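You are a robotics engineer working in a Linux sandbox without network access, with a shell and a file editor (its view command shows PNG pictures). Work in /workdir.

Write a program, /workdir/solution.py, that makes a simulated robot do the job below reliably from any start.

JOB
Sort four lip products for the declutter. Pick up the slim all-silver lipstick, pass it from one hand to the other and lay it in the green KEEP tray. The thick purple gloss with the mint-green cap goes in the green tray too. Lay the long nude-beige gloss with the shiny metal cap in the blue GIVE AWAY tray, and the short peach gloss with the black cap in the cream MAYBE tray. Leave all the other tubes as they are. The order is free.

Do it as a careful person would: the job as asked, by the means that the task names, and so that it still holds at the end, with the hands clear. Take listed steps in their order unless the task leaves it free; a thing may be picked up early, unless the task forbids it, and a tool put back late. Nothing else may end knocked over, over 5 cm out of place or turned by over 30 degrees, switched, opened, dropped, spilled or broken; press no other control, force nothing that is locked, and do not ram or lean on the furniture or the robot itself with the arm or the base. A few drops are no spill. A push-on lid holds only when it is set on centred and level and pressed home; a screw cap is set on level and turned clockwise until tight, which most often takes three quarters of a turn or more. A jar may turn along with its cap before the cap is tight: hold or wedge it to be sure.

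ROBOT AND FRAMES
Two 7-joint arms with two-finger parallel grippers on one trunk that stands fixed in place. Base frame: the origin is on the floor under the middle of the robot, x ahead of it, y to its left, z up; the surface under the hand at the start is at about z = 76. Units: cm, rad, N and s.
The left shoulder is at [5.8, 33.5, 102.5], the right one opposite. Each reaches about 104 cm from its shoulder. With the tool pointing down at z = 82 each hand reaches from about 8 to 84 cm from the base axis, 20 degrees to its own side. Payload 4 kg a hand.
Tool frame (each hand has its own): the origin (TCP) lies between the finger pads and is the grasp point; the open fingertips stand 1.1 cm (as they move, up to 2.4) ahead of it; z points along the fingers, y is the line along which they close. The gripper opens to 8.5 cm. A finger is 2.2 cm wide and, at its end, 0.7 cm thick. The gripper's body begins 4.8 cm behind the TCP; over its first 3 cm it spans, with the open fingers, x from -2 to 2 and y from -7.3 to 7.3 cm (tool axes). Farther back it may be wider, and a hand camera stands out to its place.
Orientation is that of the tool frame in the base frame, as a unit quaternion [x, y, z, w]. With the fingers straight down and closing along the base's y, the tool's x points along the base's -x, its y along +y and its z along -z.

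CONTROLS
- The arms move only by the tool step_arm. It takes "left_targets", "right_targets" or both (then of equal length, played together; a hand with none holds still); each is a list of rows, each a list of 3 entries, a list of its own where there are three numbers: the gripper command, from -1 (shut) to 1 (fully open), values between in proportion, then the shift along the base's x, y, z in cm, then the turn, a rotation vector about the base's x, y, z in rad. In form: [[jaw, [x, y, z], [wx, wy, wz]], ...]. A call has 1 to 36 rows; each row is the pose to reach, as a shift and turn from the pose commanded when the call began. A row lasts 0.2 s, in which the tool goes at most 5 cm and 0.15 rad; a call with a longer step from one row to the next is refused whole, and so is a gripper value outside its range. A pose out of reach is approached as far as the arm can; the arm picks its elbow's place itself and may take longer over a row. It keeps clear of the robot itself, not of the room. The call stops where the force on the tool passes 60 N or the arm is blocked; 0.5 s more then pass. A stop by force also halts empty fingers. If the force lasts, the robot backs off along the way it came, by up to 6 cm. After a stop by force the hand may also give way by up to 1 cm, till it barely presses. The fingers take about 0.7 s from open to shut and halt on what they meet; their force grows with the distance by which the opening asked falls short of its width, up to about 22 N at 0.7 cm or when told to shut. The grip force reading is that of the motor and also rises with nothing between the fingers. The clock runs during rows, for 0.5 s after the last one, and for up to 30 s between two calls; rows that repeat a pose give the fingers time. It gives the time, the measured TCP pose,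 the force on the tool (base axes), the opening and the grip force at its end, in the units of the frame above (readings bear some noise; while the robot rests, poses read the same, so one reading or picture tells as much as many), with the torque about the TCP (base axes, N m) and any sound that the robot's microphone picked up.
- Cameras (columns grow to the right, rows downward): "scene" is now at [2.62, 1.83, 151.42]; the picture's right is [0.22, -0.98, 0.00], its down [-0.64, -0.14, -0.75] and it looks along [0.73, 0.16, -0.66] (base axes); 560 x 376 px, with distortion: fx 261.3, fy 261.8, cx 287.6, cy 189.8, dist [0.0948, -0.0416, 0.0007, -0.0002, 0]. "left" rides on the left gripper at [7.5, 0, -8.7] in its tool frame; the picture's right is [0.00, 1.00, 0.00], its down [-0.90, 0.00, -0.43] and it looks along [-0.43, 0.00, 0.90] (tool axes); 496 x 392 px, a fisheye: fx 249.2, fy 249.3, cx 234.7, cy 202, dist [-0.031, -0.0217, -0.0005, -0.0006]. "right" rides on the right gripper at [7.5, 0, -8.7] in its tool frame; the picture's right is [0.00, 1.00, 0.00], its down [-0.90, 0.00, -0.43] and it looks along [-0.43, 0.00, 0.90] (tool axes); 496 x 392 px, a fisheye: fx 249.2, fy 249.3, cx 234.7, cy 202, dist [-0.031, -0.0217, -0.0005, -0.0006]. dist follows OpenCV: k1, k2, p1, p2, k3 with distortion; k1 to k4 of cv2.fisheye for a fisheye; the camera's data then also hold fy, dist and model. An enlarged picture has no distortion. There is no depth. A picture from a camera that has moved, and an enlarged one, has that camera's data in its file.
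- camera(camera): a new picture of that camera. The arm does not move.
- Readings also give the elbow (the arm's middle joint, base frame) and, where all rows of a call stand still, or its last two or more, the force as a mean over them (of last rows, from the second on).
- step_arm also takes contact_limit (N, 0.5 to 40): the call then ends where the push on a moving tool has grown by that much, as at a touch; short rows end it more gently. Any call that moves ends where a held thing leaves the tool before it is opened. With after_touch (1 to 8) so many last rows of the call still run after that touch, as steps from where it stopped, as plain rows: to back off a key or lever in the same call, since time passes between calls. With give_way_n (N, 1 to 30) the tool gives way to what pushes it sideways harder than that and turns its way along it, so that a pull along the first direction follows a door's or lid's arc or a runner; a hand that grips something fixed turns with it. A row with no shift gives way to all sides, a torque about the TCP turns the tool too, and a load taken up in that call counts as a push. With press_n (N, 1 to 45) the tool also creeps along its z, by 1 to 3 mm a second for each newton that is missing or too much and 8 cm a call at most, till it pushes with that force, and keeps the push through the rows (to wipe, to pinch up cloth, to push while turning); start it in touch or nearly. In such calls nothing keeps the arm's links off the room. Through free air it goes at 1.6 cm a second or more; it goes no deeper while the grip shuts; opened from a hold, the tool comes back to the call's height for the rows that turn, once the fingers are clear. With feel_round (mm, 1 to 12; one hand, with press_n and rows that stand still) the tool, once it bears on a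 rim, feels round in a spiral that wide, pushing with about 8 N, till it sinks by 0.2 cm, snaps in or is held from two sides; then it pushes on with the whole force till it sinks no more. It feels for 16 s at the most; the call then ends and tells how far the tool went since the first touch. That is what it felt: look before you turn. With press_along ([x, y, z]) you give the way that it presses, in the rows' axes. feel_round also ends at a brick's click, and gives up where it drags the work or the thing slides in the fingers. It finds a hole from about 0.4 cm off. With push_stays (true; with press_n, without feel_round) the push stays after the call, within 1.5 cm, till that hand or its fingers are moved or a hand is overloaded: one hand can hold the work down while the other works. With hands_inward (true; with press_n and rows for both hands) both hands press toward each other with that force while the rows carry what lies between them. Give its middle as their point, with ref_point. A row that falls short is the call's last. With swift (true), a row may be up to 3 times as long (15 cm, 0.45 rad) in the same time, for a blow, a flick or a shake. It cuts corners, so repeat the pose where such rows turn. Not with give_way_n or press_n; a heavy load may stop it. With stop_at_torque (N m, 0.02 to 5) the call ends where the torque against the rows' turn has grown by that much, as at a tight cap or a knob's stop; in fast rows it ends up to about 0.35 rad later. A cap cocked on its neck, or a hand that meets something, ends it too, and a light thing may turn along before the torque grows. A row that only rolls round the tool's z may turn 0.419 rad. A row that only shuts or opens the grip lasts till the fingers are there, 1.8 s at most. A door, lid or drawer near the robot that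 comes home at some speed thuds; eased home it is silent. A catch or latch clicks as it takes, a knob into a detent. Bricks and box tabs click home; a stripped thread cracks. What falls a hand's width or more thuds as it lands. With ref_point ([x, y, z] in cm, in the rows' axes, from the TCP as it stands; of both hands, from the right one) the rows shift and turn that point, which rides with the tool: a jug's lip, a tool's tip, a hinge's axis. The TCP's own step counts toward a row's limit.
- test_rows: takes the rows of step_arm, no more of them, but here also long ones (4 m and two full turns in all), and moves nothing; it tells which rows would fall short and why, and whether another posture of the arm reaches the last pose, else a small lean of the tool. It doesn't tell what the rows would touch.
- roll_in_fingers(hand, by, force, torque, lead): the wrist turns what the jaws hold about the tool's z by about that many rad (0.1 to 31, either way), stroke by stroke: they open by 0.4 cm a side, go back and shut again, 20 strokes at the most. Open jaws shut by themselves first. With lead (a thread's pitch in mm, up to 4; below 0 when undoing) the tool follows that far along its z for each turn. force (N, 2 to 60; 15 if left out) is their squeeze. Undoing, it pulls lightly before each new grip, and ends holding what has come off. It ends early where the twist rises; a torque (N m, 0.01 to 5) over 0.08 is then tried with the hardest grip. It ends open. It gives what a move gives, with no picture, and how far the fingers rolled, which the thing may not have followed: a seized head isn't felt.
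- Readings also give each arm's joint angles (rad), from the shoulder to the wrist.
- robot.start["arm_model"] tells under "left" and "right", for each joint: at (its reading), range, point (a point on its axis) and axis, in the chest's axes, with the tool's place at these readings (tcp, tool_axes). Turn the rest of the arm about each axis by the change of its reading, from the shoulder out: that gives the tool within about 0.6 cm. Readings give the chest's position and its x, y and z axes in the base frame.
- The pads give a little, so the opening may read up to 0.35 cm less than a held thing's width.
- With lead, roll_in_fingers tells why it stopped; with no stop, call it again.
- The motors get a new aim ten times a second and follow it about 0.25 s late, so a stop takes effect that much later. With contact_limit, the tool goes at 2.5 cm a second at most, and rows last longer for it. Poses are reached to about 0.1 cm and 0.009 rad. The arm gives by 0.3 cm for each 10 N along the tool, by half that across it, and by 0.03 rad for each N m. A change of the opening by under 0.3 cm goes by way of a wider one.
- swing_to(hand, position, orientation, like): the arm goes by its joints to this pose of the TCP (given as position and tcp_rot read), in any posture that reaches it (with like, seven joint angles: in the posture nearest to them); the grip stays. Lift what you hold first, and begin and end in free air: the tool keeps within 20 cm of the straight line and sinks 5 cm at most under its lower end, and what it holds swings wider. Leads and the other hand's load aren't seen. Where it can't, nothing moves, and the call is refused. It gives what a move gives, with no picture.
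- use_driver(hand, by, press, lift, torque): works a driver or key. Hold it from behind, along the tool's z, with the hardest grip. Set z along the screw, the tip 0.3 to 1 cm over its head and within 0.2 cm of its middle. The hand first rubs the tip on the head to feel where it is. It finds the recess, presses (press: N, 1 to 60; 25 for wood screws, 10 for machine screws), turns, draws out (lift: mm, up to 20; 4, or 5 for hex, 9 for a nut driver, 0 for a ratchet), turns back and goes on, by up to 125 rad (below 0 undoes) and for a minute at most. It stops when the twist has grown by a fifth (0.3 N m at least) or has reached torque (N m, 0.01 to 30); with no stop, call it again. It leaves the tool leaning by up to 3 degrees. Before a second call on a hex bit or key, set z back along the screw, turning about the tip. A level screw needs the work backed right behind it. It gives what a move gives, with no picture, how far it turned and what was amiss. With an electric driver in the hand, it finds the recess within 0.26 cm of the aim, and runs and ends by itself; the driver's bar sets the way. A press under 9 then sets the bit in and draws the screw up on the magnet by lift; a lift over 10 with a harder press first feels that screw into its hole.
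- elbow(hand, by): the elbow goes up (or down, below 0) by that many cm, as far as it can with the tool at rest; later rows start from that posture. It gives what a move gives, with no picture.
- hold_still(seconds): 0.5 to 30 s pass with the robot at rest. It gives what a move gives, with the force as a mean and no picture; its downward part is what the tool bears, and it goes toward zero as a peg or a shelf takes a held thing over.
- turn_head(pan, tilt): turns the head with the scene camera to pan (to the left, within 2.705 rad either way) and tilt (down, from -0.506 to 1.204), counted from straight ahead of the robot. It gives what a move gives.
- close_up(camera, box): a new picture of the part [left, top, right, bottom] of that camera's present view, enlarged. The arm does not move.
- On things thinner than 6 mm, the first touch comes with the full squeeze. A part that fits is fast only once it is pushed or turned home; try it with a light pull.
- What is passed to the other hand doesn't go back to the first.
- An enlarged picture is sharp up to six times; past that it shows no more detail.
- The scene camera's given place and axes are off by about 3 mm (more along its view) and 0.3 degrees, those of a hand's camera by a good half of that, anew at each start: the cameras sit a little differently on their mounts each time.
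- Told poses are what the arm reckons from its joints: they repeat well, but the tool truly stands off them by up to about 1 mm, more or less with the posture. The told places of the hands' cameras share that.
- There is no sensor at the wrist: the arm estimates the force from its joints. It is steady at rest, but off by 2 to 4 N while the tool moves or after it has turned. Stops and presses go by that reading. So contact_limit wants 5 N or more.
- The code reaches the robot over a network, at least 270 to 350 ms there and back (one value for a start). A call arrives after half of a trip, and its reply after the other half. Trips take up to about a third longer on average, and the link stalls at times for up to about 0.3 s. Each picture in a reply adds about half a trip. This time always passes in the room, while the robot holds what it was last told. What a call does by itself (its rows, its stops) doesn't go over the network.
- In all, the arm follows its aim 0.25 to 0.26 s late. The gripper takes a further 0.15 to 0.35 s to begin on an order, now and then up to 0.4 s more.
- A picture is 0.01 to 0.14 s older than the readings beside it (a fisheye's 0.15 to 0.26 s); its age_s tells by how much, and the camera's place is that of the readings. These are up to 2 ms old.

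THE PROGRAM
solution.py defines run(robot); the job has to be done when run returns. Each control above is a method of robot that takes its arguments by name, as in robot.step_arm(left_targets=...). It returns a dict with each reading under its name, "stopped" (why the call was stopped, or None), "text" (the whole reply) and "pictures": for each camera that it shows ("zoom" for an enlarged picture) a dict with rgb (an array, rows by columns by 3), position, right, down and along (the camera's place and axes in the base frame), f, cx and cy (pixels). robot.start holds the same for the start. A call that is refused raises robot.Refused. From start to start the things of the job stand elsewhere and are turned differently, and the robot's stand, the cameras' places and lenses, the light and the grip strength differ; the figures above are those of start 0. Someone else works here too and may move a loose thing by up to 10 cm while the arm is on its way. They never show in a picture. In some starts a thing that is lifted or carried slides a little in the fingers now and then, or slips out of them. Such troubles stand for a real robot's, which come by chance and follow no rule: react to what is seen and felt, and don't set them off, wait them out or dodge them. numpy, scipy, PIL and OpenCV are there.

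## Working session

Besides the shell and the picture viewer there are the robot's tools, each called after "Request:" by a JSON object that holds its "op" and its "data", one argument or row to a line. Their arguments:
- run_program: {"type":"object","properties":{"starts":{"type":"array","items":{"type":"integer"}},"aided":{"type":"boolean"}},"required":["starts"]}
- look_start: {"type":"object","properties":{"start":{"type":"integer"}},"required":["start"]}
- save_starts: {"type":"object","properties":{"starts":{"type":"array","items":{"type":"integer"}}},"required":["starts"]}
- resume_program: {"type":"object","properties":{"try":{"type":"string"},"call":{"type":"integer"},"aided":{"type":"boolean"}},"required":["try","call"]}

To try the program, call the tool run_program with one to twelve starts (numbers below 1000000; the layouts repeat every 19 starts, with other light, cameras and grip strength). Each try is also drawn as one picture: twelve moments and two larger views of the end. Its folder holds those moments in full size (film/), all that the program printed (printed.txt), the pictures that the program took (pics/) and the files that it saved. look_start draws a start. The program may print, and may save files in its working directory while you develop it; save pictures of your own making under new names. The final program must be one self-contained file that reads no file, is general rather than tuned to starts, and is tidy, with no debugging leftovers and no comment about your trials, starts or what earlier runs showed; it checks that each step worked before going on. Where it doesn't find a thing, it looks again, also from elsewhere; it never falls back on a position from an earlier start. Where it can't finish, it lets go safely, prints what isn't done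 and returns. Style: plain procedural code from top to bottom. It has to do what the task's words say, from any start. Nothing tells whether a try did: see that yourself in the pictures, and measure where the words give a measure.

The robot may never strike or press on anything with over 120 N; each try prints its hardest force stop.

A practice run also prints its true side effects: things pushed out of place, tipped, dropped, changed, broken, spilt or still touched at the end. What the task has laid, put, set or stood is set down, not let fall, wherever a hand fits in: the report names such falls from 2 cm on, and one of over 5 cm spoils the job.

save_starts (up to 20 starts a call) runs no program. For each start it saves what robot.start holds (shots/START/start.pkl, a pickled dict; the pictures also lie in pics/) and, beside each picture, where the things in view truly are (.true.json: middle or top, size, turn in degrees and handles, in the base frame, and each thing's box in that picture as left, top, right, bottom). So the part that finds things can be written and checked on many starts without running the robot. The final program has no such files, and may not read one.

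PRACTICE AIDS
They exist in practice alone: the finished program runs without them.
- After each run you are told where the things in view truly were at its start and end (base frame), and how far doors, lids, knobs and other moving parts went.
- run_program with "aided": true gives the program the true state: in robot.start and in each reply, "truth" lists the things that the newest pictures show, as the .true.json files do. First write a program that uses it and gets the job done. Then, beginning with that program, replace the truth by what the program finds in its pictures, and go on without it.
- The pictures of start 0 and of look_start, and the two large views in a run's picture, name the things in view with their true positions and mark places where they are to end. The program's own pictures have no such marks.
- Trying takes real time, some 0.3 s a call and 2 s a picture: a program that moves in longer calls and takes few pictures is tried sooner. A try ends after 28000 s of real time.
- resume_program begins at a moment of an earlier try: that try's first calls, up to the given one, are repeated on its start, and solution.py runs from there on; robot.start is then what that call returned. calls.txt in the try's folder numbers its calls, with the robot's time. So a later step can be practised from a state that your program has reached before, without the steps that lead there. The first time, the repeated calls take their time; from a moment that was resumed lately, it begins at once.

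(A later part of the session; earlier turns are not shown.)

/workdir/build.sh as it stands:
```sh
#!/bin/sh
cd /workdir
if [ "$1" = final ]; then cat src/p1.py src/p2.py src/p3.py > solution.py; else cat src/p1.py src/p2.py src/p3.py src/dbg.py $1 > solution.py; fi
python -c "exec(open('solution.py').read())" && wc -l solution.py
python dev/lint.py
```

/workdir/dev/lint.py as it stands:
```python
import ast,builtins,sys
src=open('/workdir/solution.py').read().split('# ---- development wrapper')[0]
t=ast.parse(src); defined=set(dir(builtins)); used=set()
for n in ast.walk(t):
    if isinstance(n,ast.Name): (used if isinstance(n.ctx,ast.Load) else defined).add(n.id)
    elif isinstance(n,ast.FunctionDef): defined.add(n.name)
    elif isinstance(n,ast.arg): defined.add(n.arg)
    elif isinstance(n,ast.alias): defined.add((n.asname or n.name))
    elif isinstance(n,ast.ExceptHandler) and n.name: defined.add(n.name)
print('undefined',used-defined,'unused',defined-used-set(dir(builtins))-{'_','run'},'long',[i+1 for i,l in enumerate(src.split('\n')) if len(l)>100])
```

```bash
cd /workdir; cat src/p1.py; cat src/dbg.py src/inject3.py
```

```text
"""Sort four lip products into the KEEP, GIVE AWAY and MAYBE trays.

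Lengths are in cm and angles in rad, in the base frame unless said otherwise.
A tool pose is the array [x, y, z, heading, pitch, roll]. With all three angles
at zero the fingers point down and the hand camera is on the far side; pitch
swings the fingertips out along the heading, and roll swings them to its left.
A tube or tray that was found is a dict with its middle "at" and its "angle",
which for a tube points toward the cap.
"""
import contextlib
import itertools

import cv2
import numpy as np
from scipy.optimize import minimize
from scipy.spatial.transform import Rotation

TABLE = 76.0
UP = np.array([0.0, 0.0, 1.0])
SIDE = {"left": 1, "right": -1}
OTHER = {"left": "right", "right": "left"}
WORK_MIDDLE = np.array([70.0, 0.0, TABLE])
WORK_HALF_SIZE = np.array([34.0, 46.0])

LEFT_SHOULDER = np.array([5.8, 33.5, 102.5])
WRIST_TO_TCP = 31.0
LONGEST_STRETCH = 72.0
FULL_OPENING = 8.5
PARK_POSE = np.array([42.0, 42.0, 100.0, 0.0, 0.0, 0.0])
PARK_JOINTS = [-0.35, 0.26, -0.2, 1.71, 0.05, 1.17, 0.1]
PITCHES = np.radians(range(0, 56, 5))
HEADINGS = np.radians(sorted(range(-120, 121, 6), key=abs))
PAD_CLEARANCE = 0.12
RELEASE_GAP = 0.35
CARRY_HEIGHT = 4.5
TRAVEL_HEIGHT = TABLE + 18
REGRASP_COST = 4.0
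CHANGE_OF_PLAN_COST = 2.0
FAILED_GRASP_COST = 6.0
LAST_RESORT_COST = 12.0
GIVER_SHIFT = 2.7
PADS_APART = 4.5
RECEIVER_GRIP = {"shift": -2.0, "deeper": 0.3}

# Each part of a tube is (colour, from, to, half width), measured from its middle.
# A tube that has look-alikes on the table must match more strictly.
TUBES = {
    "nude gloss": {"tray": "blue", "length": 11.0, "radius": 0.7,
                   "lookalikes": True, "two_tone": True,
                   "parts": [("beige", -5.0, 0.2, 0.5), ("metal", 0.9, 5.5, 0.55)]},
    "purple gloss": {"tray": "green", "length": 7.9, "radius": 1.12, "lookalikes": False,
                     "parts": [("purple", -3.4, 0.7, 0.85), ("mint", 0.9, 3.95, 1.05)]},
    "silver lipstick": {"tray": "green", "length": 9.6, "radius": 0.62,
                        "lookalikes": True, "two_tone": False,
                        "parts": [("metal", -4.8, 0.0, 0.5), ("satin", 0.0, 4.8, 0.58)]},
    "peach gloss": {"tray": "cream", "length": 6.1, "radius": 0.7, "lookalikes": False,
                    "parts": [("peach", -2.9, -0.6, 0.6), ("black", -0.5, 3.15, 0.72)]},
}
TO_PASS = "silver lipstick"
FREE_END = dict(TUBES[TO_PASS], parts=[("metal", -4.4, 0.8, 0.5)])
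TRIES = 5

TRAYS = ("green", "cream", "blue")
TRAY_OUTER = np.array([8.5, 5.75])
TRAY_INNER = np.array([7.8, 5.0])
TRAY_FLOOR = 0.4
TRAY_HEIGHT = 2.8

# Ranges of log lightness, log red/green and log blue/green, in a picture
# balanced so that the table's wood has the tone WOOD.
TO_TONE = np.array([[1 / 3, 1 / 3, 1 / 3], [1, -1, 0], [0, -1, 1]], np.float32).T
WOOD = np.array([0.0, 0.47, -0.2], np.float32)
COLOURS = {
    "wood": ((-2.0, 0.55), (0.33, 1.0), (-0.6, -0.04)),
    "beige": ((0.45, 1.6), (0.10, 0.29), (-0.10, 0.04)),
    "peach": ((0.5, 1.6), (0.07, 0.29), (-0.09, 0.05)),
    "black": ((-3.0, -0.42), (-0.12, 0.24), (-0.12, 0.2)),
    "purple": ((-0.1, 1.4), (0.06, 0.45), (0.13, 0.6)),
    "mint": ((-1.3, 1.6), (-1.0, -0.17), (-0.35, 0.25)),
    "metal": ((-0.2, 1.8), (-0.06, 0.16), (-0.07, 0.27)),
    "satin": ((0.45, 1.8), (-0.045, 0.13), (-0.04, 0.16)),
    "green": ((0.4, 1.25), (-0.2, -0.06), (-0.2, -0.02)),
    "cream": ((0.8, 1.8), (-0.035, 0.12), (-0.12, 0.0)),
    "blue": ((0.4, 1.5), (-0.25, -0.04), (0.07, 0.3)),
    "pale": ((0.25, 2.0), (-0.25, 0.24), (-0.2, 0.3)),
}
COLOUR_FADE = (0.25, 0.08, 0.07)
TRAY_SPREAD = (1.2, 0.075, 0.075)
TWO_TONE_STEP = 0.1


# ---------------------------------------------------------------- geometry

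def wrap(angle):
    return (angle + np.pi) % (2 * np.pi) - np.pi


def direction(angle):
    return np.array([np.cos(angle), np.sin(angle), 0.0])


def tool_axes(angles):
    """The tool's x, y and z axes, as columns, for (heading, pitch, roll)."""
    heading, pitch, roll = angles
    return Rotation.from_euler("ZXY", [heading, roll, -pitch]).as_matrix() * [1, -1, -1]


def tool_angles(axes):
    heading, roll, pitch = Rotation.from_matrix(axes * [1, -1, -1]).as_euler("ZXY")
    return np.array([heading, -pitch, roll])


def to_base(pose, points):
    """Tool-frame points in the base frame."""
    return pose[:3] + points @ tool_axes(pose[3:]).T


def raised(pose, height, back=0.0):
    """A pose lifted by height and drawn back along its fingers."""
    return np.append(to_base(pose, -back * UP) + height * UP, pose[3:])


def level_axes(angle):
    """The level directions along and across an angle, as rows."""
    return np.array([direction(angle), direction(angle + np.pi / 2)])


def to_local(thing, points):
    """Where points lie along and across a tube or tray."""
    return (points - thing["at"]) @ level_axes(thing["angle"]).T


def outside(thing, half_size, corner, points):
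    """Level distance from a rounded rectangle about a thing; negative inside it."""
    over = np.abs(to_local(thing, points)) - half_size + corner
    along, across = over[..., 0], over[..., 1]
    return (np.hypot(np.maximum(along, 0), np.maximum(across, 0))
            + np.minimum(np.maximum(along, across), 0) - corner)


def tip_reach(opening):
    """How far the fingertips stand ahead of the TCP."""
    return np.sqrt(5.715 ** 2 - (opening / 2 - 0.55) ** 2) - 3.27


def hand_boxes(opening):
    """Points on the long edges of boxes, in the tool frame, that cover the gripper."""
    gap, tip = opening / 2, tip_reach(opening)
    finger = [((-1.1, 1.1), (gap, gap + 0.7), (tip - 3.8, tip)),
              ((-0.7, 0.7), (gap, gap + 1.35), (tip - 2.2, tip - 0.6)),
              ((-1.4, 1.4), (gap + 0.2, gap + 1.6), (tip - 5.2, tip - 3.8)),
              ((-1.4, 1.4), (gap + 0.2, gap + 3.3), (tip - 6.5, tip - 4.4)),
              ((-2.0, 2.0), (0.0, gap + 1.6), (-8.5, -4.2)),
              ((-1.0, 1.0), (3.0, 6.3 + gap / 4), (-9.0, tip - 7.0))]
    boxes = [(x, (sign * y[0], sign * y[1]), z) for x, y, z in finger for sign in (1, -1)]
    boxes += [((-5.3, -3.0), (-1.6, 1.6), (-12.2, -8.5)),
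              ((-3.5, 3.5), (-3.5, 3.5), (-18.0, -10.3)),
              ((6.5, 9.8), (-1.5, 1.5), (-11.7, -8.3))]
    return [np.array(list(itertools.product(x, y, np.linspace(*z, 8 if z[1] == tip else 3))))
            for x, y, z in boxes]


def seen_at_level(eye, points, level):
    """Where the lines of sight through points cross the height level."""
    return eye + (points - eye) * (level - eye[2]) / (points[..., 2:] - eye[2])


# ---------------------------------------------------------------- pictures

def project(picture, points):
    """Column and row of base-frame points; far outside for what is out of view."""
    offset = points - np.asarray(picture["position"])
    x, y, z = (offset @ np.asarray(picture[axis]) for axis in ("right", "down", "along"))
    across = np.hypot(x, y) + 1e-9
    angle = np.arctan2(across, z)
    if picture.get("model") == "fisheye":
        radius = angle * np.polyval([*picture["dist"][3::-1], 1], angle ** 2)
    else:
        radius = np.tan(np.minimum(angle, 1.2))
        if picture.get("dist") is not None:
            radius = radius * np.polyval([*picture["dist"][1::-1], 1], radius ** 2)
    column = picture["cx"] + picture["f"] * radius * x / across
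    row = picture["cy"] + picture.get("fy", picture["f"]) * radius * y / across
    return np.where(angle < 0.98, column, -1e4), row


def tones(rgb):
    """Log lightness and two log colour ratios, balanced on the wood in view."""
    light = np.log(np.asarray(rgb, np.float32) + 8) - 4.3
    tone = cv2.GaussianBlur(light @ TO_TONE, (0, 0), 0.7)
    wood = tone[(tone[..., 1] > 0.27) & (tone[..., 2] < 0.05)]
    if len(wood) > 500:
        light -= (np.median(wood, axis=0) - WOOD) @ np.linalg.inv(TO_TONE)
    # A channel that has run into its limit is stronger than it reads.
    light = np.where(np.asarray(rgb) > 247, light.max(axis=2, keepdims=True) + 0.07, light)
    return cv2.GaussianBlur(light @ TO_TONE, (0, 0), 0.7)


def likeness(tone, colour):
    """From 0 to 1, how well each pixel fits a colour; 0 where nothing was seen."""
    miss = 0.0
    for channel, (low, high) in enumerate(COLOURS[colour]):
        value = tone[..., channel]
        miss = miss + (np.maximum(np.maximum(low - value, value - high), 0)
                       / COLOUR_FADE[channel]) ** 2
    return np.nan_to_num(np.clip(1 - np.sqrt(miss), 0, 1))


def plane_grid(middle, half_size, step, axes=np.eye(3)):
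    """Points of a plane, with rows along the first axis and columns along the second."""
    first, second = (np.arange(-half, half + step / 2, step) for half in half_size)
    return middle + first[:, None, None] * axes[0] + second[None, :, None] * axes[1]


def flatten(pictures, grid):
    """The tones seen at the grid's points; later pictures win, NaN is unseen."""
    flat = np.full(grid.shape, np.nan, np.float32)
    for picture in pictures:
        column, row = project(picture, grid)
        seen = cv2.remap(picture["tone"], column.astype(np.float32), row.astype(np.float32),
                         cv2.INTER_LINEAR, borderValue=(np.nan,) * 3)
        flat = np.where(np.isnan(seen), flat, seen)
    return flat


def silhouette(picture, points):
    """Which pixels of a picture the convex body around the points covers."""
    column, row = project(picture, points)
    pixels = np.rint(np.column_stack([column, row])[column > -1e3]).astype(np.int32)
    covered = np.zeros(picture["rgb"].shape[:2], np.uint8)
    if len(pixels):
        cv2.fillConvexPoly(covered, cv2.convexHull(pixels), 1)
    return cv2.dilate(covered, np.ones((7, 7), np.uint8)) > 0


def without_trays(picture, trays):
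    """The picture with each tray's own colour turned to wood, so that what lies in it shows."""
    tone = picture["tone"].copy()
    not_wood = (likeness(tone, "wood") < 0.5) & ~np.isnan(tone[..., 0])
    glare = cv2.morphologyEx(picture["rgb"][..., 1], cv2.MORPH_OPEN, np.ones((9, 9))) > 238
    for tray in trays.values():
        foot = plane_grid(tray["at"], TRAY_OUTER, 0.5, level_axes(tray["angle"])).reshape(-1, 3)
        covered = not_wood & silhouette(picture, np.vstack([foot, foot + TRAY_HEIGHT * UP]))
        if covered.any():
            apart = (tone - np.median(tone[covered], axis=0)) / TRAY_SPREAD
            tone[covered & (glare | (np.linalg.norm(apart, axis=2) < 1))] = WOOD
    return dict(picture, tone=tone)


# ---------------------------------------------------------------- finding things

def patch(reach, step, angle, start, end, half_width):
    """A soft-edged, turned rectangle on a square kernel."""
    count = int(reach / step) + 1
    first, second = np.mgrid[-count:count + 1, -count:count + 1].astype(np.float32) * step
    along = first * float(np.cos(angle)) + second * float(np.sin(angle))
    across = second * float(np.cos(angle)) - first * float(np.sin(angle))
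    depth = np.minimum(np.minimum(along - start, end - along), half_width - np.abs(across))
    return np.clip(depth / step + 0.5, 0, 1)


def match_shape(shape, flat, step, angles):
    """Per cell, the best score and its angle: each part has its colour, its surround has not."""
    end = shape["length"] / 2
    reach = np.hypot(end + 1, shape["radius"] + 1)
    maps = [likeness(flat, part[0]) for part in shape["parts"]]
    best = np.zeros(flat.shape[:2])
    best_angle = np.zeros(flat.shape[:2])
    for angle in angles:
        whole = patch(reach, step, angle, -end - 0.1, end + 0.1, shape["radius"] + 0.1)
        score = 1.0
        for seen, (_, start, stop, half) in zip(maps, shape["parts"]):
            inner = patch(reach, step, angle, start, stop, half)
            ring = patch(reach, step, angle, start - 1, stop + 1, half + 1) * (1 - whole)
            kernel = inner / inner.sum() - ring / ring.sum()
            fit = cv2.filter2D(seen, -1, kernel, borderType=cv2.BORDER_CONSTANT)
            score = score * np.maximum(fit, 0)
        best_angle[score > best] = angle
        best = np.maximum(best, score)
    return best ** (1 / len(maps)), best_angle


def peak(scores):
    return np.unravel_index(scores.argmax(), scores.shape)


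def fit_in_plane(shape, pictures, at, axes, slack, turns):
    """Middle, turn and score of the best match within slack of at, along and across the axes."""
    grid = plane_grid(at, np.add(slack, (6.8, 2.9)), 0.08, axes)
    scores, angles = match_shape(shape, flatten(pictures, grid), 0.08, np.radians(turns))
    scores *= (np.abs((grid - at) @ np.transpose(axes)) < slack).all(axis=2)
    cell = peak(scores)
    return grid[cell], angles[cell], scores[cell]


def fit_tube(shape, pictures, at, angle):
    """The exact place of a tube that lies about at the given place and angle, either way round."""
    fits = []
    for way in (angle, angle + np.pi):
        middle, turn, score = fit_in_plane(shape, pictures, at, level_axes(way), (2.2, 0.6),
                                           range(-6, 7))
        fits.append({"at": middle, "angle": way + turn, "score": score})
    return max(fits, key=lambda fit: fit["score"])


def is_really(tube, pictures, strict):
    """Whether a match is slim and even in colour; if strict, also right in length and tones."""
    shape = TUBES[tube["name"]]
    grid = plane_grid(tube["at"], (8, 4.5), 0.1, level_axes(tube["angle"]))
    flat = flatten(pictures, grid)
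    along, across = np.moveaxis(to_local(tube, grid), 2, 0)
    flanks = [sign * across > shape["radius"] + 0.2 for sign in (1, -1)]
    core = np.abs(across) < 0.35
    wood = likeness(flat, "wood")
    light = np.maximum(likeness(flat, "metal"), likeness(flat, "beige"))
    redness = []
    for way, (colour, start, stop, half) in zip((-1, 1), shape["parts"]):
        seen = likeness(flat, colour)
        for middle in (0.75 * start + 0.25 * stop, 0.25 * start + 0.75 * stop):
            stretch = np.abs(along - middle) < (stop - start) / 4
            within = seen[stretch & (np.abs(across) < half)].mean()
            if within - max(seen[stretch & flank].mean() for flank in flanks) < 0.25:
                return False
        tip = core & (np.abs(way * along - max(-start, stop) + 0.6) < 0.4)
        beyond = core & (np.abs(way * along - shape["length"] / 2 - 1.2) < 0.5)
        if strict and (light[beyond].mean() > 0.5 or (wood > seen)[tip].mean() > 0.3):
            return False
        redness.append(np.nanmedian(flat[core & (along > start) & (along < stop), 1]))
    return not strict or (np.ptp(redness) > TWO_TONE_STEP) == shape["two_tone"]


def floor_under(trays, point):
    """Height of the table, or of a tray's floor, under a point."""
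    in_tray = any(outside(tray, TRAY_INNER, 1.0, point) < 0.3 for tray in trays.values())
    return TABLE + TRAY_FLOOR * in_tray


def behind_wall(trays, eye, point):
    """Whether a tray's near wall stands between the eye and a point."""
    at_rim = seen_at_level(eye, point, TABLE + TRAY_HEIGHT)
    return any(outside(tray, TRAY_OUTER, 1.5, point) < 0 < outside(tray, TRAY_INNER, 1.0, at_rim)
               for tray in trays.values())


def find_tube(scene, name, pictures, middle, half_size, among_others=True):
    """The named tube, if it lies in the level area about middle; else None."""
    shape, trays = TUBES[name], scene["trays"]
    pictures = [without_trays(picture, trays) for picture in pictures]
    eye = np.asarray(pictures[0]["position"])
    grid = plane_grid(np.append(middle[:2], TABLE + shape["radius"]), np.add(half_size, 5), 0.25)
    scores, angles = match_shape(shape, flatten(pictures, grid), 0.25, np.radians(range(0, 360, 6)))
    scores *= (np.abs(grid - middle)[..., :2] < half_size).all(axis=2)
    strict = among_others and shape["lookalikes"]
    best, least = None, 0.65 if strict else 0.42
    for _ in range(12):
        cell = peak(scores)
        if scores[cell] < 0.8 * least:
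            break
        level = floor_under(trays, grid[cell]) + shape["radius"]
        tube = fit_tube(shape, pictures, seen_at_level(eye, grid[cell], level), angles[cell])
        tube["name"] = name
        is_other = any(outside(scene["tubes"][other], (3, 1.5), 0, tube["at"]) < 0
                       for other in scene["done"] - {name})
        if (tube["score"] > least and not is_other and not behind_wall(trays, eye, tube["at"])
                and is_really(tube, pictures, strict)):
            best, least = tube, tube["score"]
        scores[outside({"at": grid[cell], "angle": angles[cell]}, (5, 1.2), 0, grid) < 0] = 0
    return best


def outside_outline(tray, eye, points):
    """Distance of level points from the outline that a tray has, seen from eye."""
    distances = []
    for level in (0.2, TRAY_HEIGHT / 2, TRAY_HEIGHT - 0.2):
        behind = seen_at_level(eye, points, TABLE + level)
        taper = 0.12 * (TRAY_HEIGHT - level)
        distances.append(outside(tray, TRAY_OUTER - taper, 1.5, behind))
    return np.min(distances, axis=0)


def fit_tray(guess, pictures):
    """The exact place of a tray near a guess, or None if no tray's outline is there."""
    eye = np.asarray(pictures[0]["position"])
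    grid = plane_grid(guess["at"] + 1.4 * UP, (15, 15), 0.25)
    flat = flatten(pictures, grid)
    pale, wood = likeness(flat, "pale"), likeness(flat, "wood")

    def shifted(change):
        return {"at": guess["at"] + [change[0], change[1], 0],
                "angle": guess["angle"] + change[2] / 8}

    def misfit(change):
        covered = np.clip(0.5 - outside_outline(shifted(change), eye, grid) / 0.6, 0, 1)
        return np.sum(covered * (3 * wood - pale))

    simplex = np.vstack([np.zeros(3), np.eye(3)])
    change = minimize(misfit, simplex[0], method="Nelder-Mead",
                      options={"initial_simplex": simplex, "xatol": 0.03, "fatol": 0.5}).x
    distance = outside_outline(shifted(change), eye, grid)
    seen = ~np.isnan(flat[..., 0])
    within, around = seen & (distance < -0.4), seen & (distance > 0.4) & (distance < 1.2)
    if (np.hypot(*change[:2]) > 5 or around.sum() < 300 or wood[within].mean() > 0.08
            or pale[within].mean() < 0.3 or pale[around].mean() > 0.3):
        return None
    return shifted(change)


def find_tray(colour, pictures):
    """The tray of that colour, if the pictures show it well in the work area; else None."""
    grid = plane_grid(WORK_MIDDLE + TRAY_HEIGHT / 2 * UP, WORK_HALF_SIZE + 10, 0.5)
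    flat = flatten(pictures, grid)
    length, width = TRAY_OUTER + 0.7
    shape = {"length": 2 * length, "radius": width, "parts": [(colour, -length, length, width)]}
    scores, angles = match_shape(shape, flat, 0.5, np.radians(range(0, 180, 10)))
    eye = np.asarray(pictures[0]["position"])
    looked_at = seen_at_level(eye, eye + pictures[0]["along"], TABLE)
    scores *= np.linalg.norm(grid - looked_at, axis=2) < 0.7 * (eye[2] - TABLE)
    for _ in range(4):
        cell = peak(scores)
        if scores[cell] < 0.2:
            break
        for angle in (angles[cell], angles[cell] + np.pi / 2):
            tray = fit_tray({"at": np.append(grid[cell][:2], TABLE), "angle": angle}, pictures)
            if tray and (np.abs(tray["at"] - WORK_MIDDLE)[:2] < WORK_HALF_SIZE - 1).all():
                inside = flat[outside(tray, TRAY_INNER, 1.0, grid) < 0]
                if max(TRAYS, key=lambda other: likeness(inside, other).sum()) == colour:
                    return tray
        scores[np.linalg.norm(grid - grid[cell], axis=2) < 8] = 0
    return None


def clutter_map(pictures, trays, middle, half_size, step, without=None):
    """Signed distance to whatever is not wood, a tray or the tube given as without."""
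    eye = np.asarray(pictures[0]["position"])
    grid = plane_grid(np.append(middle[:2], TABLE + 0.7), half_size, step)
    flat = flatten(pictures, grid)
    reddish = flat[..., 1] + flat[..., 2] > 0.45
    taken = ((likeness(flat, "wood") < 0.3) | reddish) & ~np.isnan(flat[..., 0])
    for tray in trays.values():
        taken &= outside_outline(tray, eye, grid) > 0.6
    if without:
        shape = TUBES[without["name"]]
        size = (shape["length"] / 2 + shape["radius"] * 0.6, shape["radius"] * 1.15)
        taken &= outside(without, size, 0, seen_at_level(eye, grid, without["at"][2])) > 0
    speck = np.ones((2 * round(0.2 / step) + 1,) * 2, np.uint8)
    taken = cv2.morphologyEx(taken.astype(np.uint8), cv2.MORPH_OPEN, speck)
    distance = (cv2.distanceTransform(1 - taken, cv2.DIST_L2, cv2.DIST_MASK_PRECISE)
                - cv2.distanceTransform(taken, cv2.DIST_L2, cv2.DIST_MASK_PRECISE))
    return {"distance": np.minimum(distance * step, 20), "corner": grid[0, 0], "step": step,
            "eye": eye}


def clutter_distance(clutter, points):
    """Level distance of points from the clutter; large beyond the map."""
    cell = np.rint((points[..., :2] - clutter["corner"][:2]) / clutter["step"]).astype(int)
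    held_in = np.clip(cell, 0, np.subtract(clutter["distance"].shape, 1))
    distance = clutter["distance"][held_in[..., 0], held_in[..., 1]]
    return np.where((cell == held_in).all(axis=-1), distance, 20.0)


# ---- development wrapper
import pickle as _pk, time as _tm, traceback as _tb, sys as _sys
np.set_printoptions(precision=2, suppress=True, linewidth=200)
_run = run
_NAME={'nude gloss':'nude lip gloss','purple gloss':'orchid shimmer lip gloss','silver lipstick':'slim cherry lipstick','peach gloss':'peach mini lip gloss'}
_OFF={'nude lip gloss':1.58,'orchid shimmer lip gloss':1.13,'slim cherry lipstick':2.45,'peach mini lip gloss':1.35}
_TR={'green':'keep tray','cream':'maybe tray','blue':'give away tray'}
_G={'T':{},'r':None,'n':0,'pics':[],'f':None}
def _log(*a):
    print(f"[{_G['n']} t{_G['r']['time']:.0f}]",*a,file=_G['f'],flush=True)
def _true(name,near=None):
    t=_G['T'].get(_NAME[name])
    if not t or 'yaw' not in t: return None
    k=np.radians(t.get('tilt',90)); o=[(np.array(t['centre'])+_OFF[_NAME[name]]*(direction(a)*np.sin(k)+UP*np.cos(k)),a,t.get('tilt')) for a in np.radians([t['yaw']+90,t['yaw']-90])]
    return o[0] if near is None else min(o,key=lambda q:np.linalg.norm(q[0]-near))
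class _Proxy:
    def __init__(s,r): s.r=r; s.start=r.start; s.Refused=r.Refused
    def __getattr__(s,k):
        def call(**kw):
            try: r=getattr(s.r,k)(**kw)
            except s.r.Refused as e: _G['n']+=1; _log('REFUSED',k,e); raise
            _G['n']+=1
            if 'left_position' in r: _G['r']=r
            for t in r.get('truth',[]) or []:
                if 'tray' in t['name'] and 'top' not in t: t=dict(t,top=t['centre'][:2]+[76.4]); t.pop('centre')
                key='centre' if 'centre' in t else 'top'; o=_G['T'].get(t['name'])
                if o and key in o and key in t and np.linalg.norm(np.subtract(t[key],o[key]))>.25 and not any(t['name'].startswith(v) for v in _NAME.values()) and 'wand' not in t['name']: _log('MOVED',t['name'],o[key],t[key],o.get('yaw'),t.get('yaw'))
                _G['T'][t['name']]=t
            if 'truth' in r: _G['fresh']={t['name'] for t in r['truth'] or []}
            if r.get('stopped'): _log('STOPPED',k,r['stopped'])
            for l in r['text'].split('\n'):
                if 'sound' in l or 'heard' in l: _log('SOUND',l[:200])
            for c,p in r.get('pictures',{}).items():
                f=_sys._getframe(1); tag='<'.join(x.name for x in _tb.extract_stack()[-2:-7:-1] if x.name not in('g','hand_picture'))
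                q=dict(p); q['rgb']=cv2.imencode('.png',p['rgb'])[1]
                _G['pics'].append((_G['n'],tag,c,q,dict(_G['T']),{a:b for a,b in _G['r'].items() if a not in('pictures','truth','text','arm_model')}))
            return r
        return call
def _wrap(name,after):
    f=globals()[name]
    def g(*a,**k):
        out=f(*a,**k); after(out,*a,**k); return out
    globals()[name]=g
def _tube(tag,name,out):
    t=_true(name,out and out['at'])
    if out is None: _log(tag,name,None,'true',t); return
    e='' if t is None else f"err {level_axes(t[1])@(out['at']-t[0])} {np.degrees(wrap(out['angle']-t[1])):.0f} z{t[0][2]} tilt{t[2]}"
    _log(tag,name,out['at'],f"{np.degrees(wrap(out['angle'])):.0f} s{out['score']:.2f}",e)
_wrap('find_tube',lambda out,scene,name,pics,*a,**k:_tube('find'+str(len(pics)),name,out))
def _tray(out,c,pics,*a):
    t=_G['T'].get(_TR[c])
    if out is None: _log('tray',len(pics),c,None,t); return
    e=np.zeros(3) if t is None else np.r_[(out['at']-t['top'])[:2],np.degrees(wrap(2*(out['angle']-np.radians(t['yaw'])))/2)]
    if len(pics)==1 or abs(e[:2]).max()>1.3 or abs(e[2])>4 or _G['n']<12: _log('tray',len(pics),c,out['at'][:2],f"{np.degrees(out['angle']):.0f}",'err',e)
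_wrap('find_tray',_tray)
def _ft(out,guess,pics):
    if _sys._getframe(2).f_code.co_name!='find_tray':
        c=min(_TR,key=lambda c:np.linalg.norm(_G['T'].get(_TR[c],{'top':np.zeros(3)})['top']-guess['at'])); _tray(out,c,pics)
_wrap('fit_tray',_ft)
def _g(g): return g and f"p{np.degrees(g['pitch']):.0f} ends{int(g['by_ends'])} mid{g['middle']} ax{g['axis']} {g.get('next')}"
_wrap('best_grasp',lambda out,*a,**k:_log('grasp',out['hand'],f"c{float(out['cost']):.1f}",_g(out),round(out['opening'],1)))
_wrap('measure_grip',lambda out,g,*a:_log('MEASURE',out['middle']-g['middle'],round(np.degrees(out['pitch']-g['pitch']))))
_wrap('seen_in_tray',lambda out,scene,name,p:out or _log('NOTSEEN',name,len(p)))
_wrap('best_place',lambda out,scene,hand,grip,area,**k:k or _log('place',hand,f"c{out[0]:.1f}",None if out[1] is None else np.r_[out[1][:3],np.degrees(out[1][3:])]))
def _way(out,scene,hand,grip,a,b):
    _log('via',hand,a[:2],out[:2],b[:2]); c=scene['clutter']; im=np.dstack([(c['distance']<0)*200]*3).astype('u1').copy(); px=lambda p:tuple(int(v) for v in ((p[:2]-c['corner'][:2])/c['step'])[::-1])
    for t in scene['trays'].values(): cv2.polylines(im,[np.array([px(t['at']+(TRAY_OUTER*s)@level_axes(t['angle'])) for s in((1,1),(1,-1),(-1,-1),(-1,1))])],True,(255,120,0))
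    for p in np.vstack([np.linspace(a,out,8),np.linspace(out,b,8)]): cv2.line(im,*[px(to_base(p,grip['middle']+k*TUBES[grip['name']]['length']*grip['axis'])) for k in(-.5,.5)],(0,255,0))
    cv2.imwrite(f"way{_G['n']:03d}.png",im[::-1,::-1][50:-60,40:-40])
_wrap('way_round',_way)
def _sag(out,scene,grip,path):
    l=np.array(out[1:-1])[:,2]-np.array(path)[:,2]
    if l.max()>.05: _log('lift',grip['name'],''.join(str(int(round(v))) for v in l),'step',np.linalg.norm(np.diff(np.array(out)[:,:3],axis=0),axis=1).max().round(1))
_wrap('with_room_to_sag',_sag)
def _inhand(out,rig,hand,*a):
    for h,g in rig['held'].items():
        p=pose_of(rig,h); t=_true(g['name'],to_base(p,g['middle']))
        if t and _NAME[g['name']] in _G.get('fresh',()):
            A=tool_axes(p[3:]); off=(t[0]-p[:3])@A-g['middle']; dt=min((t[2]-np.degrees(np.arccos(s*(A@g['axis'])[2])) for s in(1,-1)),key=abs)
            last=_G.get((h,g['name']),np.zeros(4)); now=np.r_[off,dt/10]
            if abs(now-last).max()>.4: _G[h,g['name']]=now; _log('INHAND',h,g['name'],off,f'dtilt {dt:.0f}','w',rig['reading'][h+'_grip_width'])
_wrap('hand_picture',_inhand)
_wrap('set_opening',lambda out,rig,hand,o:_log('jaw',hand,f"{o:.2f}",'w',rig['reading'][hand+'_grip_width'],'F',rig['reading'][hand+'_finger_force'],rig['reading'][hand+'_wrist_force'],pose_of(rig,hand)[:3]))
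def _mv(out,rig,hand,path,**k):
    e=pose_of(rig,hand)-path[-1]; _inhand(0,rig,hand)
    if abs(e[:3]).max()>.15 or abs(e[3:]).max()>.02: _log('move off',hand,e,'goal',path[-1],rig['reading'][hand+'_joint angles'])
_wrap('play',_mv)
def run(robot):
    global print
    _G.update(f=open('log.txt','w'),r=robot.start,T={},n=0,pics=[]); t0=_tm.time(); c0=_tm.process_time()
    import builtins
    def print(*a,**k):
        if 'file' in k: builtins.print(*a,**k)
        else: _log('PRINT',*a)
    try: _run(_Proxy(robot))
    except Exception: _log(_tb.format_exc()); raise
    finally:
        _log('END real',round(_tm.time()-t0),'cpu',round(_tm.process_time()-c0)); _pk.dump(_G['pics'],open('data.pkl','wb'))

_rg=receiving_grip; _po=pass_over
def receiving_grip(scene,given):
    g=_G['nominal']=_rg(scene,given)
    t=make_grip(TO_PASS,g['pitch']+np.radians(35),**RECEIVER_GRIP)
    return dict(t,axis=t['axis']*np.sign(g['axis'][0]),next='tray')
def pass_over(rig,scene,giver):
    h=_po(rig,scene,giver); rig['held'][h]=_G['nominal']; _log('PRINT sag injected'); return h
del TUBES['nude gloss'],TUBES['peach gloss']
```

```bash
cd /workdir; ls runs/029_start300006; grep -n "" runs/029_start300006/log.txt | sed -n 1,400p | cut -c1-230 | awk 'NR>90 && NR<175'
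```

```text
calls.txt
data.pkl
film
film.png
log.txt
pics
printed.txt
solution.py
way021.png
way041.png
way103.png
way105.png
way123.png
```

```bash
cd /workdir; awk -F'[][ ]' '$2>=80 && $2<=125' runs/029_start300006/log.txt | cut -c1-260; sed -n 92,110p runs/029_start300006/calls.txt | cut -c1-200
```

```text
[82 t205] find5 silver lipstick [50.    1.79 76.62] -62 s0.96 err [0.47 0.09] -1 z76.6 tilt90
[82 t205] grasp right c3.3 p0 ends0 mid[-2.7   0.    1.94] ax[-1. -0. -0.] hand 3.6
[84 t222] find1 silver lipstick [49.43  2.3  76.62] -62 s0.82 err [-0.25 -0.16] -1 z76.6 tilt90
[84 t222] grasp right c3.3 p0 ends0 mid[-2.7   0.    1.94] ax[-1. -0. -0.] hand 3.6
[89 t231] jaw right 0.14 w 1.15 F 39.4 [1.2, -0.3, 0.3] [48.22  4.8  78.55]
[90 t232] INHAND right silver lipstick [-0.31 -0.01  0.01] dtilt 0 w 1.15
[94 t255] MEASURE [-1.38  0.   -0.36] -6
[95 t261] INHAND right silver lipstick [ 1.25 -0.35  0.46] dtilt -6 w 1.15
[97 t262] MEASURE [ 0.37  0.   -0.16] -2
[100 t269] move off left [-0.02  0.23 -0.17  0.01 -0.    0.01] goal [50.04  2.19 83.2  -0.01  0.   -0.78] [-0.175, 0.874, -0.583, 1.834, -0.747, 0.471, 0.475]
[100 t269] jaw left 0.14 w 1.26 F 38.7 [-0.6, 2.4, 1.1] [50.02  2.42 83.03]
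[101 t271] INHAND left silver lipstick [ 0.72 -0.14  1.04] dtilt -0 w 1.26
[101 t271] jaw right 2.84 w 2.85 F 0.1 [-0.3, -4.1, 1.5] [51.5  -3.83 79.06]
[102 t274] move off right [-0.09  0.23 -0.06  0.01 -0.01  0.  ] goal [51.66 -7.66 94.   -1.32 -0.85  0.24] [-0.291, 0.705, -0.508, 1.726, -0.757, 0.88, -0.775]
[103 t278] PRINT sag injected
[103 t278] place left c1.8 [ 88.29  24.82  79.14 -30.    35.     0.  ]
[103 t278] via left [48.49  0.03] [88.39 12.42] [88.29 24.82]
[103 t278] lift silver lipstick 0000000000000000000000000012333332101233332 step 3.8
[105 t290] MOVED keep tray [87.1, 22.9, 76.4] [85.8, 28.4, 76.4] -163.0 -153.0
[105 t290] INHAND left silver lipstick [-2.17  0.92  2.35] dtilt -67 w 1.26
[105 t290] move off left [ 0.32 -0.12  2.57 -0.01  0.03  0.  ] goal [88.29 24.82 82.95 -0.52  0.61  0.  ] [0.0, 1.096, 0.051, 0.848, -0.567, 0.707, 0.885]
[105 t290] PRINT A step failed: the left hand stopped short.
[105 t290] place left c0.9 [ 50.     2.79  78.74 -90.    35.     0.  ]
[105 t290] via left [88.66 24.67] [65.33 -2.27] [50.    2.79]
[105 t290] lift silver lipstick 00123333333333210000000000 step 3.7
[106 t296] INHAND left silver lipstick [ 0.32  0.33 -0.04] dtilt 0 w 1.26
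[106 t296] move off left [-0.34  0.12 -2.53  0.01 -0.03 -0.  ] goal [50.    2.79 82.95 -1.57  0.61  0.  ] [-0.058, 0.843, -0.536, 1.817, -0.421, 0.408, 1.651]
[107 t299] STOPPED step_arm stopped in row 11 (left hand): the force on the tool changed by as much as was asked; the commanded pose now lies on the row's line, as far along as the tool got
[107 t299] move off left [ 0.03 -0.01  2.62  0.    0.    0.  ] goal [49.66  2.91 76.   -1.56  0.58 -0.  ] [-0.061, 0.887, -0.543, 1.82, -0.412, 0.368, 1.665]
[108 t301] jaw left 1.94 w 1.92 F 0.1 [0.9, 0.1, 0.6] [49.68  2.88 78.62]
[115 t309] tray 5 green None {'name': 'keep tray', 'top': [85.8, 28.4, 76.4], 'size': [15.6, 10.0], 'yaw': -153.0}
[115 t309] find5 silver lipstick [49.98 -0.46 76.62] 91 s0.97 err [-0.42 -0.32] 0 z76.6 tilt90
[115 t309] grasp left c2.0 p25 ends0 mid[-0.51  0.    2.17] ax[-0.91 -0.   -0.42] tray 3.6
[117 t324] find1 silver lipstick [49.79 -0.08 76.62] 92 s0.80 err [-0.03 -0.13] 1 z76.6 tilt90
[117 t324] grasp left c2.0 p25 ends0 mid[-0.51  0.    2.17] ax[-0.91 -0.   -0.42] tray 3.6
[122 t333] jaw left 0.14 w 1.26 F 38.7 [-0.2, 0.2, 1.2] [49.78  0.49 78.8 ]
[123 t335] place left c0.7 [87.57 30.57 79.2   0.   25.    0.  ]
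[123 t335] via left [49.7   0.49] [68.64  3.53] [87.57 30.57]
[125 t342] tray 1 green [85.89 28.51] 27 err [ 0.09  0.11 -0.14]
[125 t342] place left c0.7 [87.03 30.67 79.2   0.   25.    0.  ]
92 249.9 s step_arm
93 255.1 s step_arm
94 255.4 s camera
95 260.9 s step_arm
96 262.3 s step_arm
97 262.6 s camera
98 264.5 s step_arm
99 266.7 s step_arm
100 269.1 s step_arm
101 271.3 s step_arm
102 274.1 s step_arm
103 277.9 s swing_to
104 287.0 s step_arm
105 289.6 s step_arm
106 296.4 s step_arm
107 299.4 s step_arm
108 301.2 s step_arm
109 304.0 s step_arm
110 308.8 s swing_to
```

View /workdir/runs/029_start300006/way103.png

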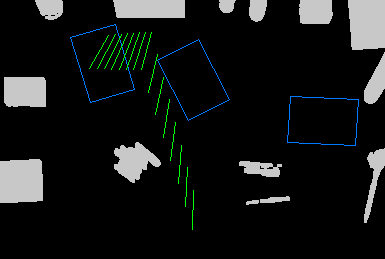

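```bash
cd /workdir; ./build.sh final; cp -r src src_030; cp solution.py final_030.py; grep -n -i -E "debug|truth|pickle|open\(|imwrite|start [0-9]|trial" solution.py; awk 'length>100' solution.py
```

```text
1149 solution.py
undefined set() unused set() long []
```

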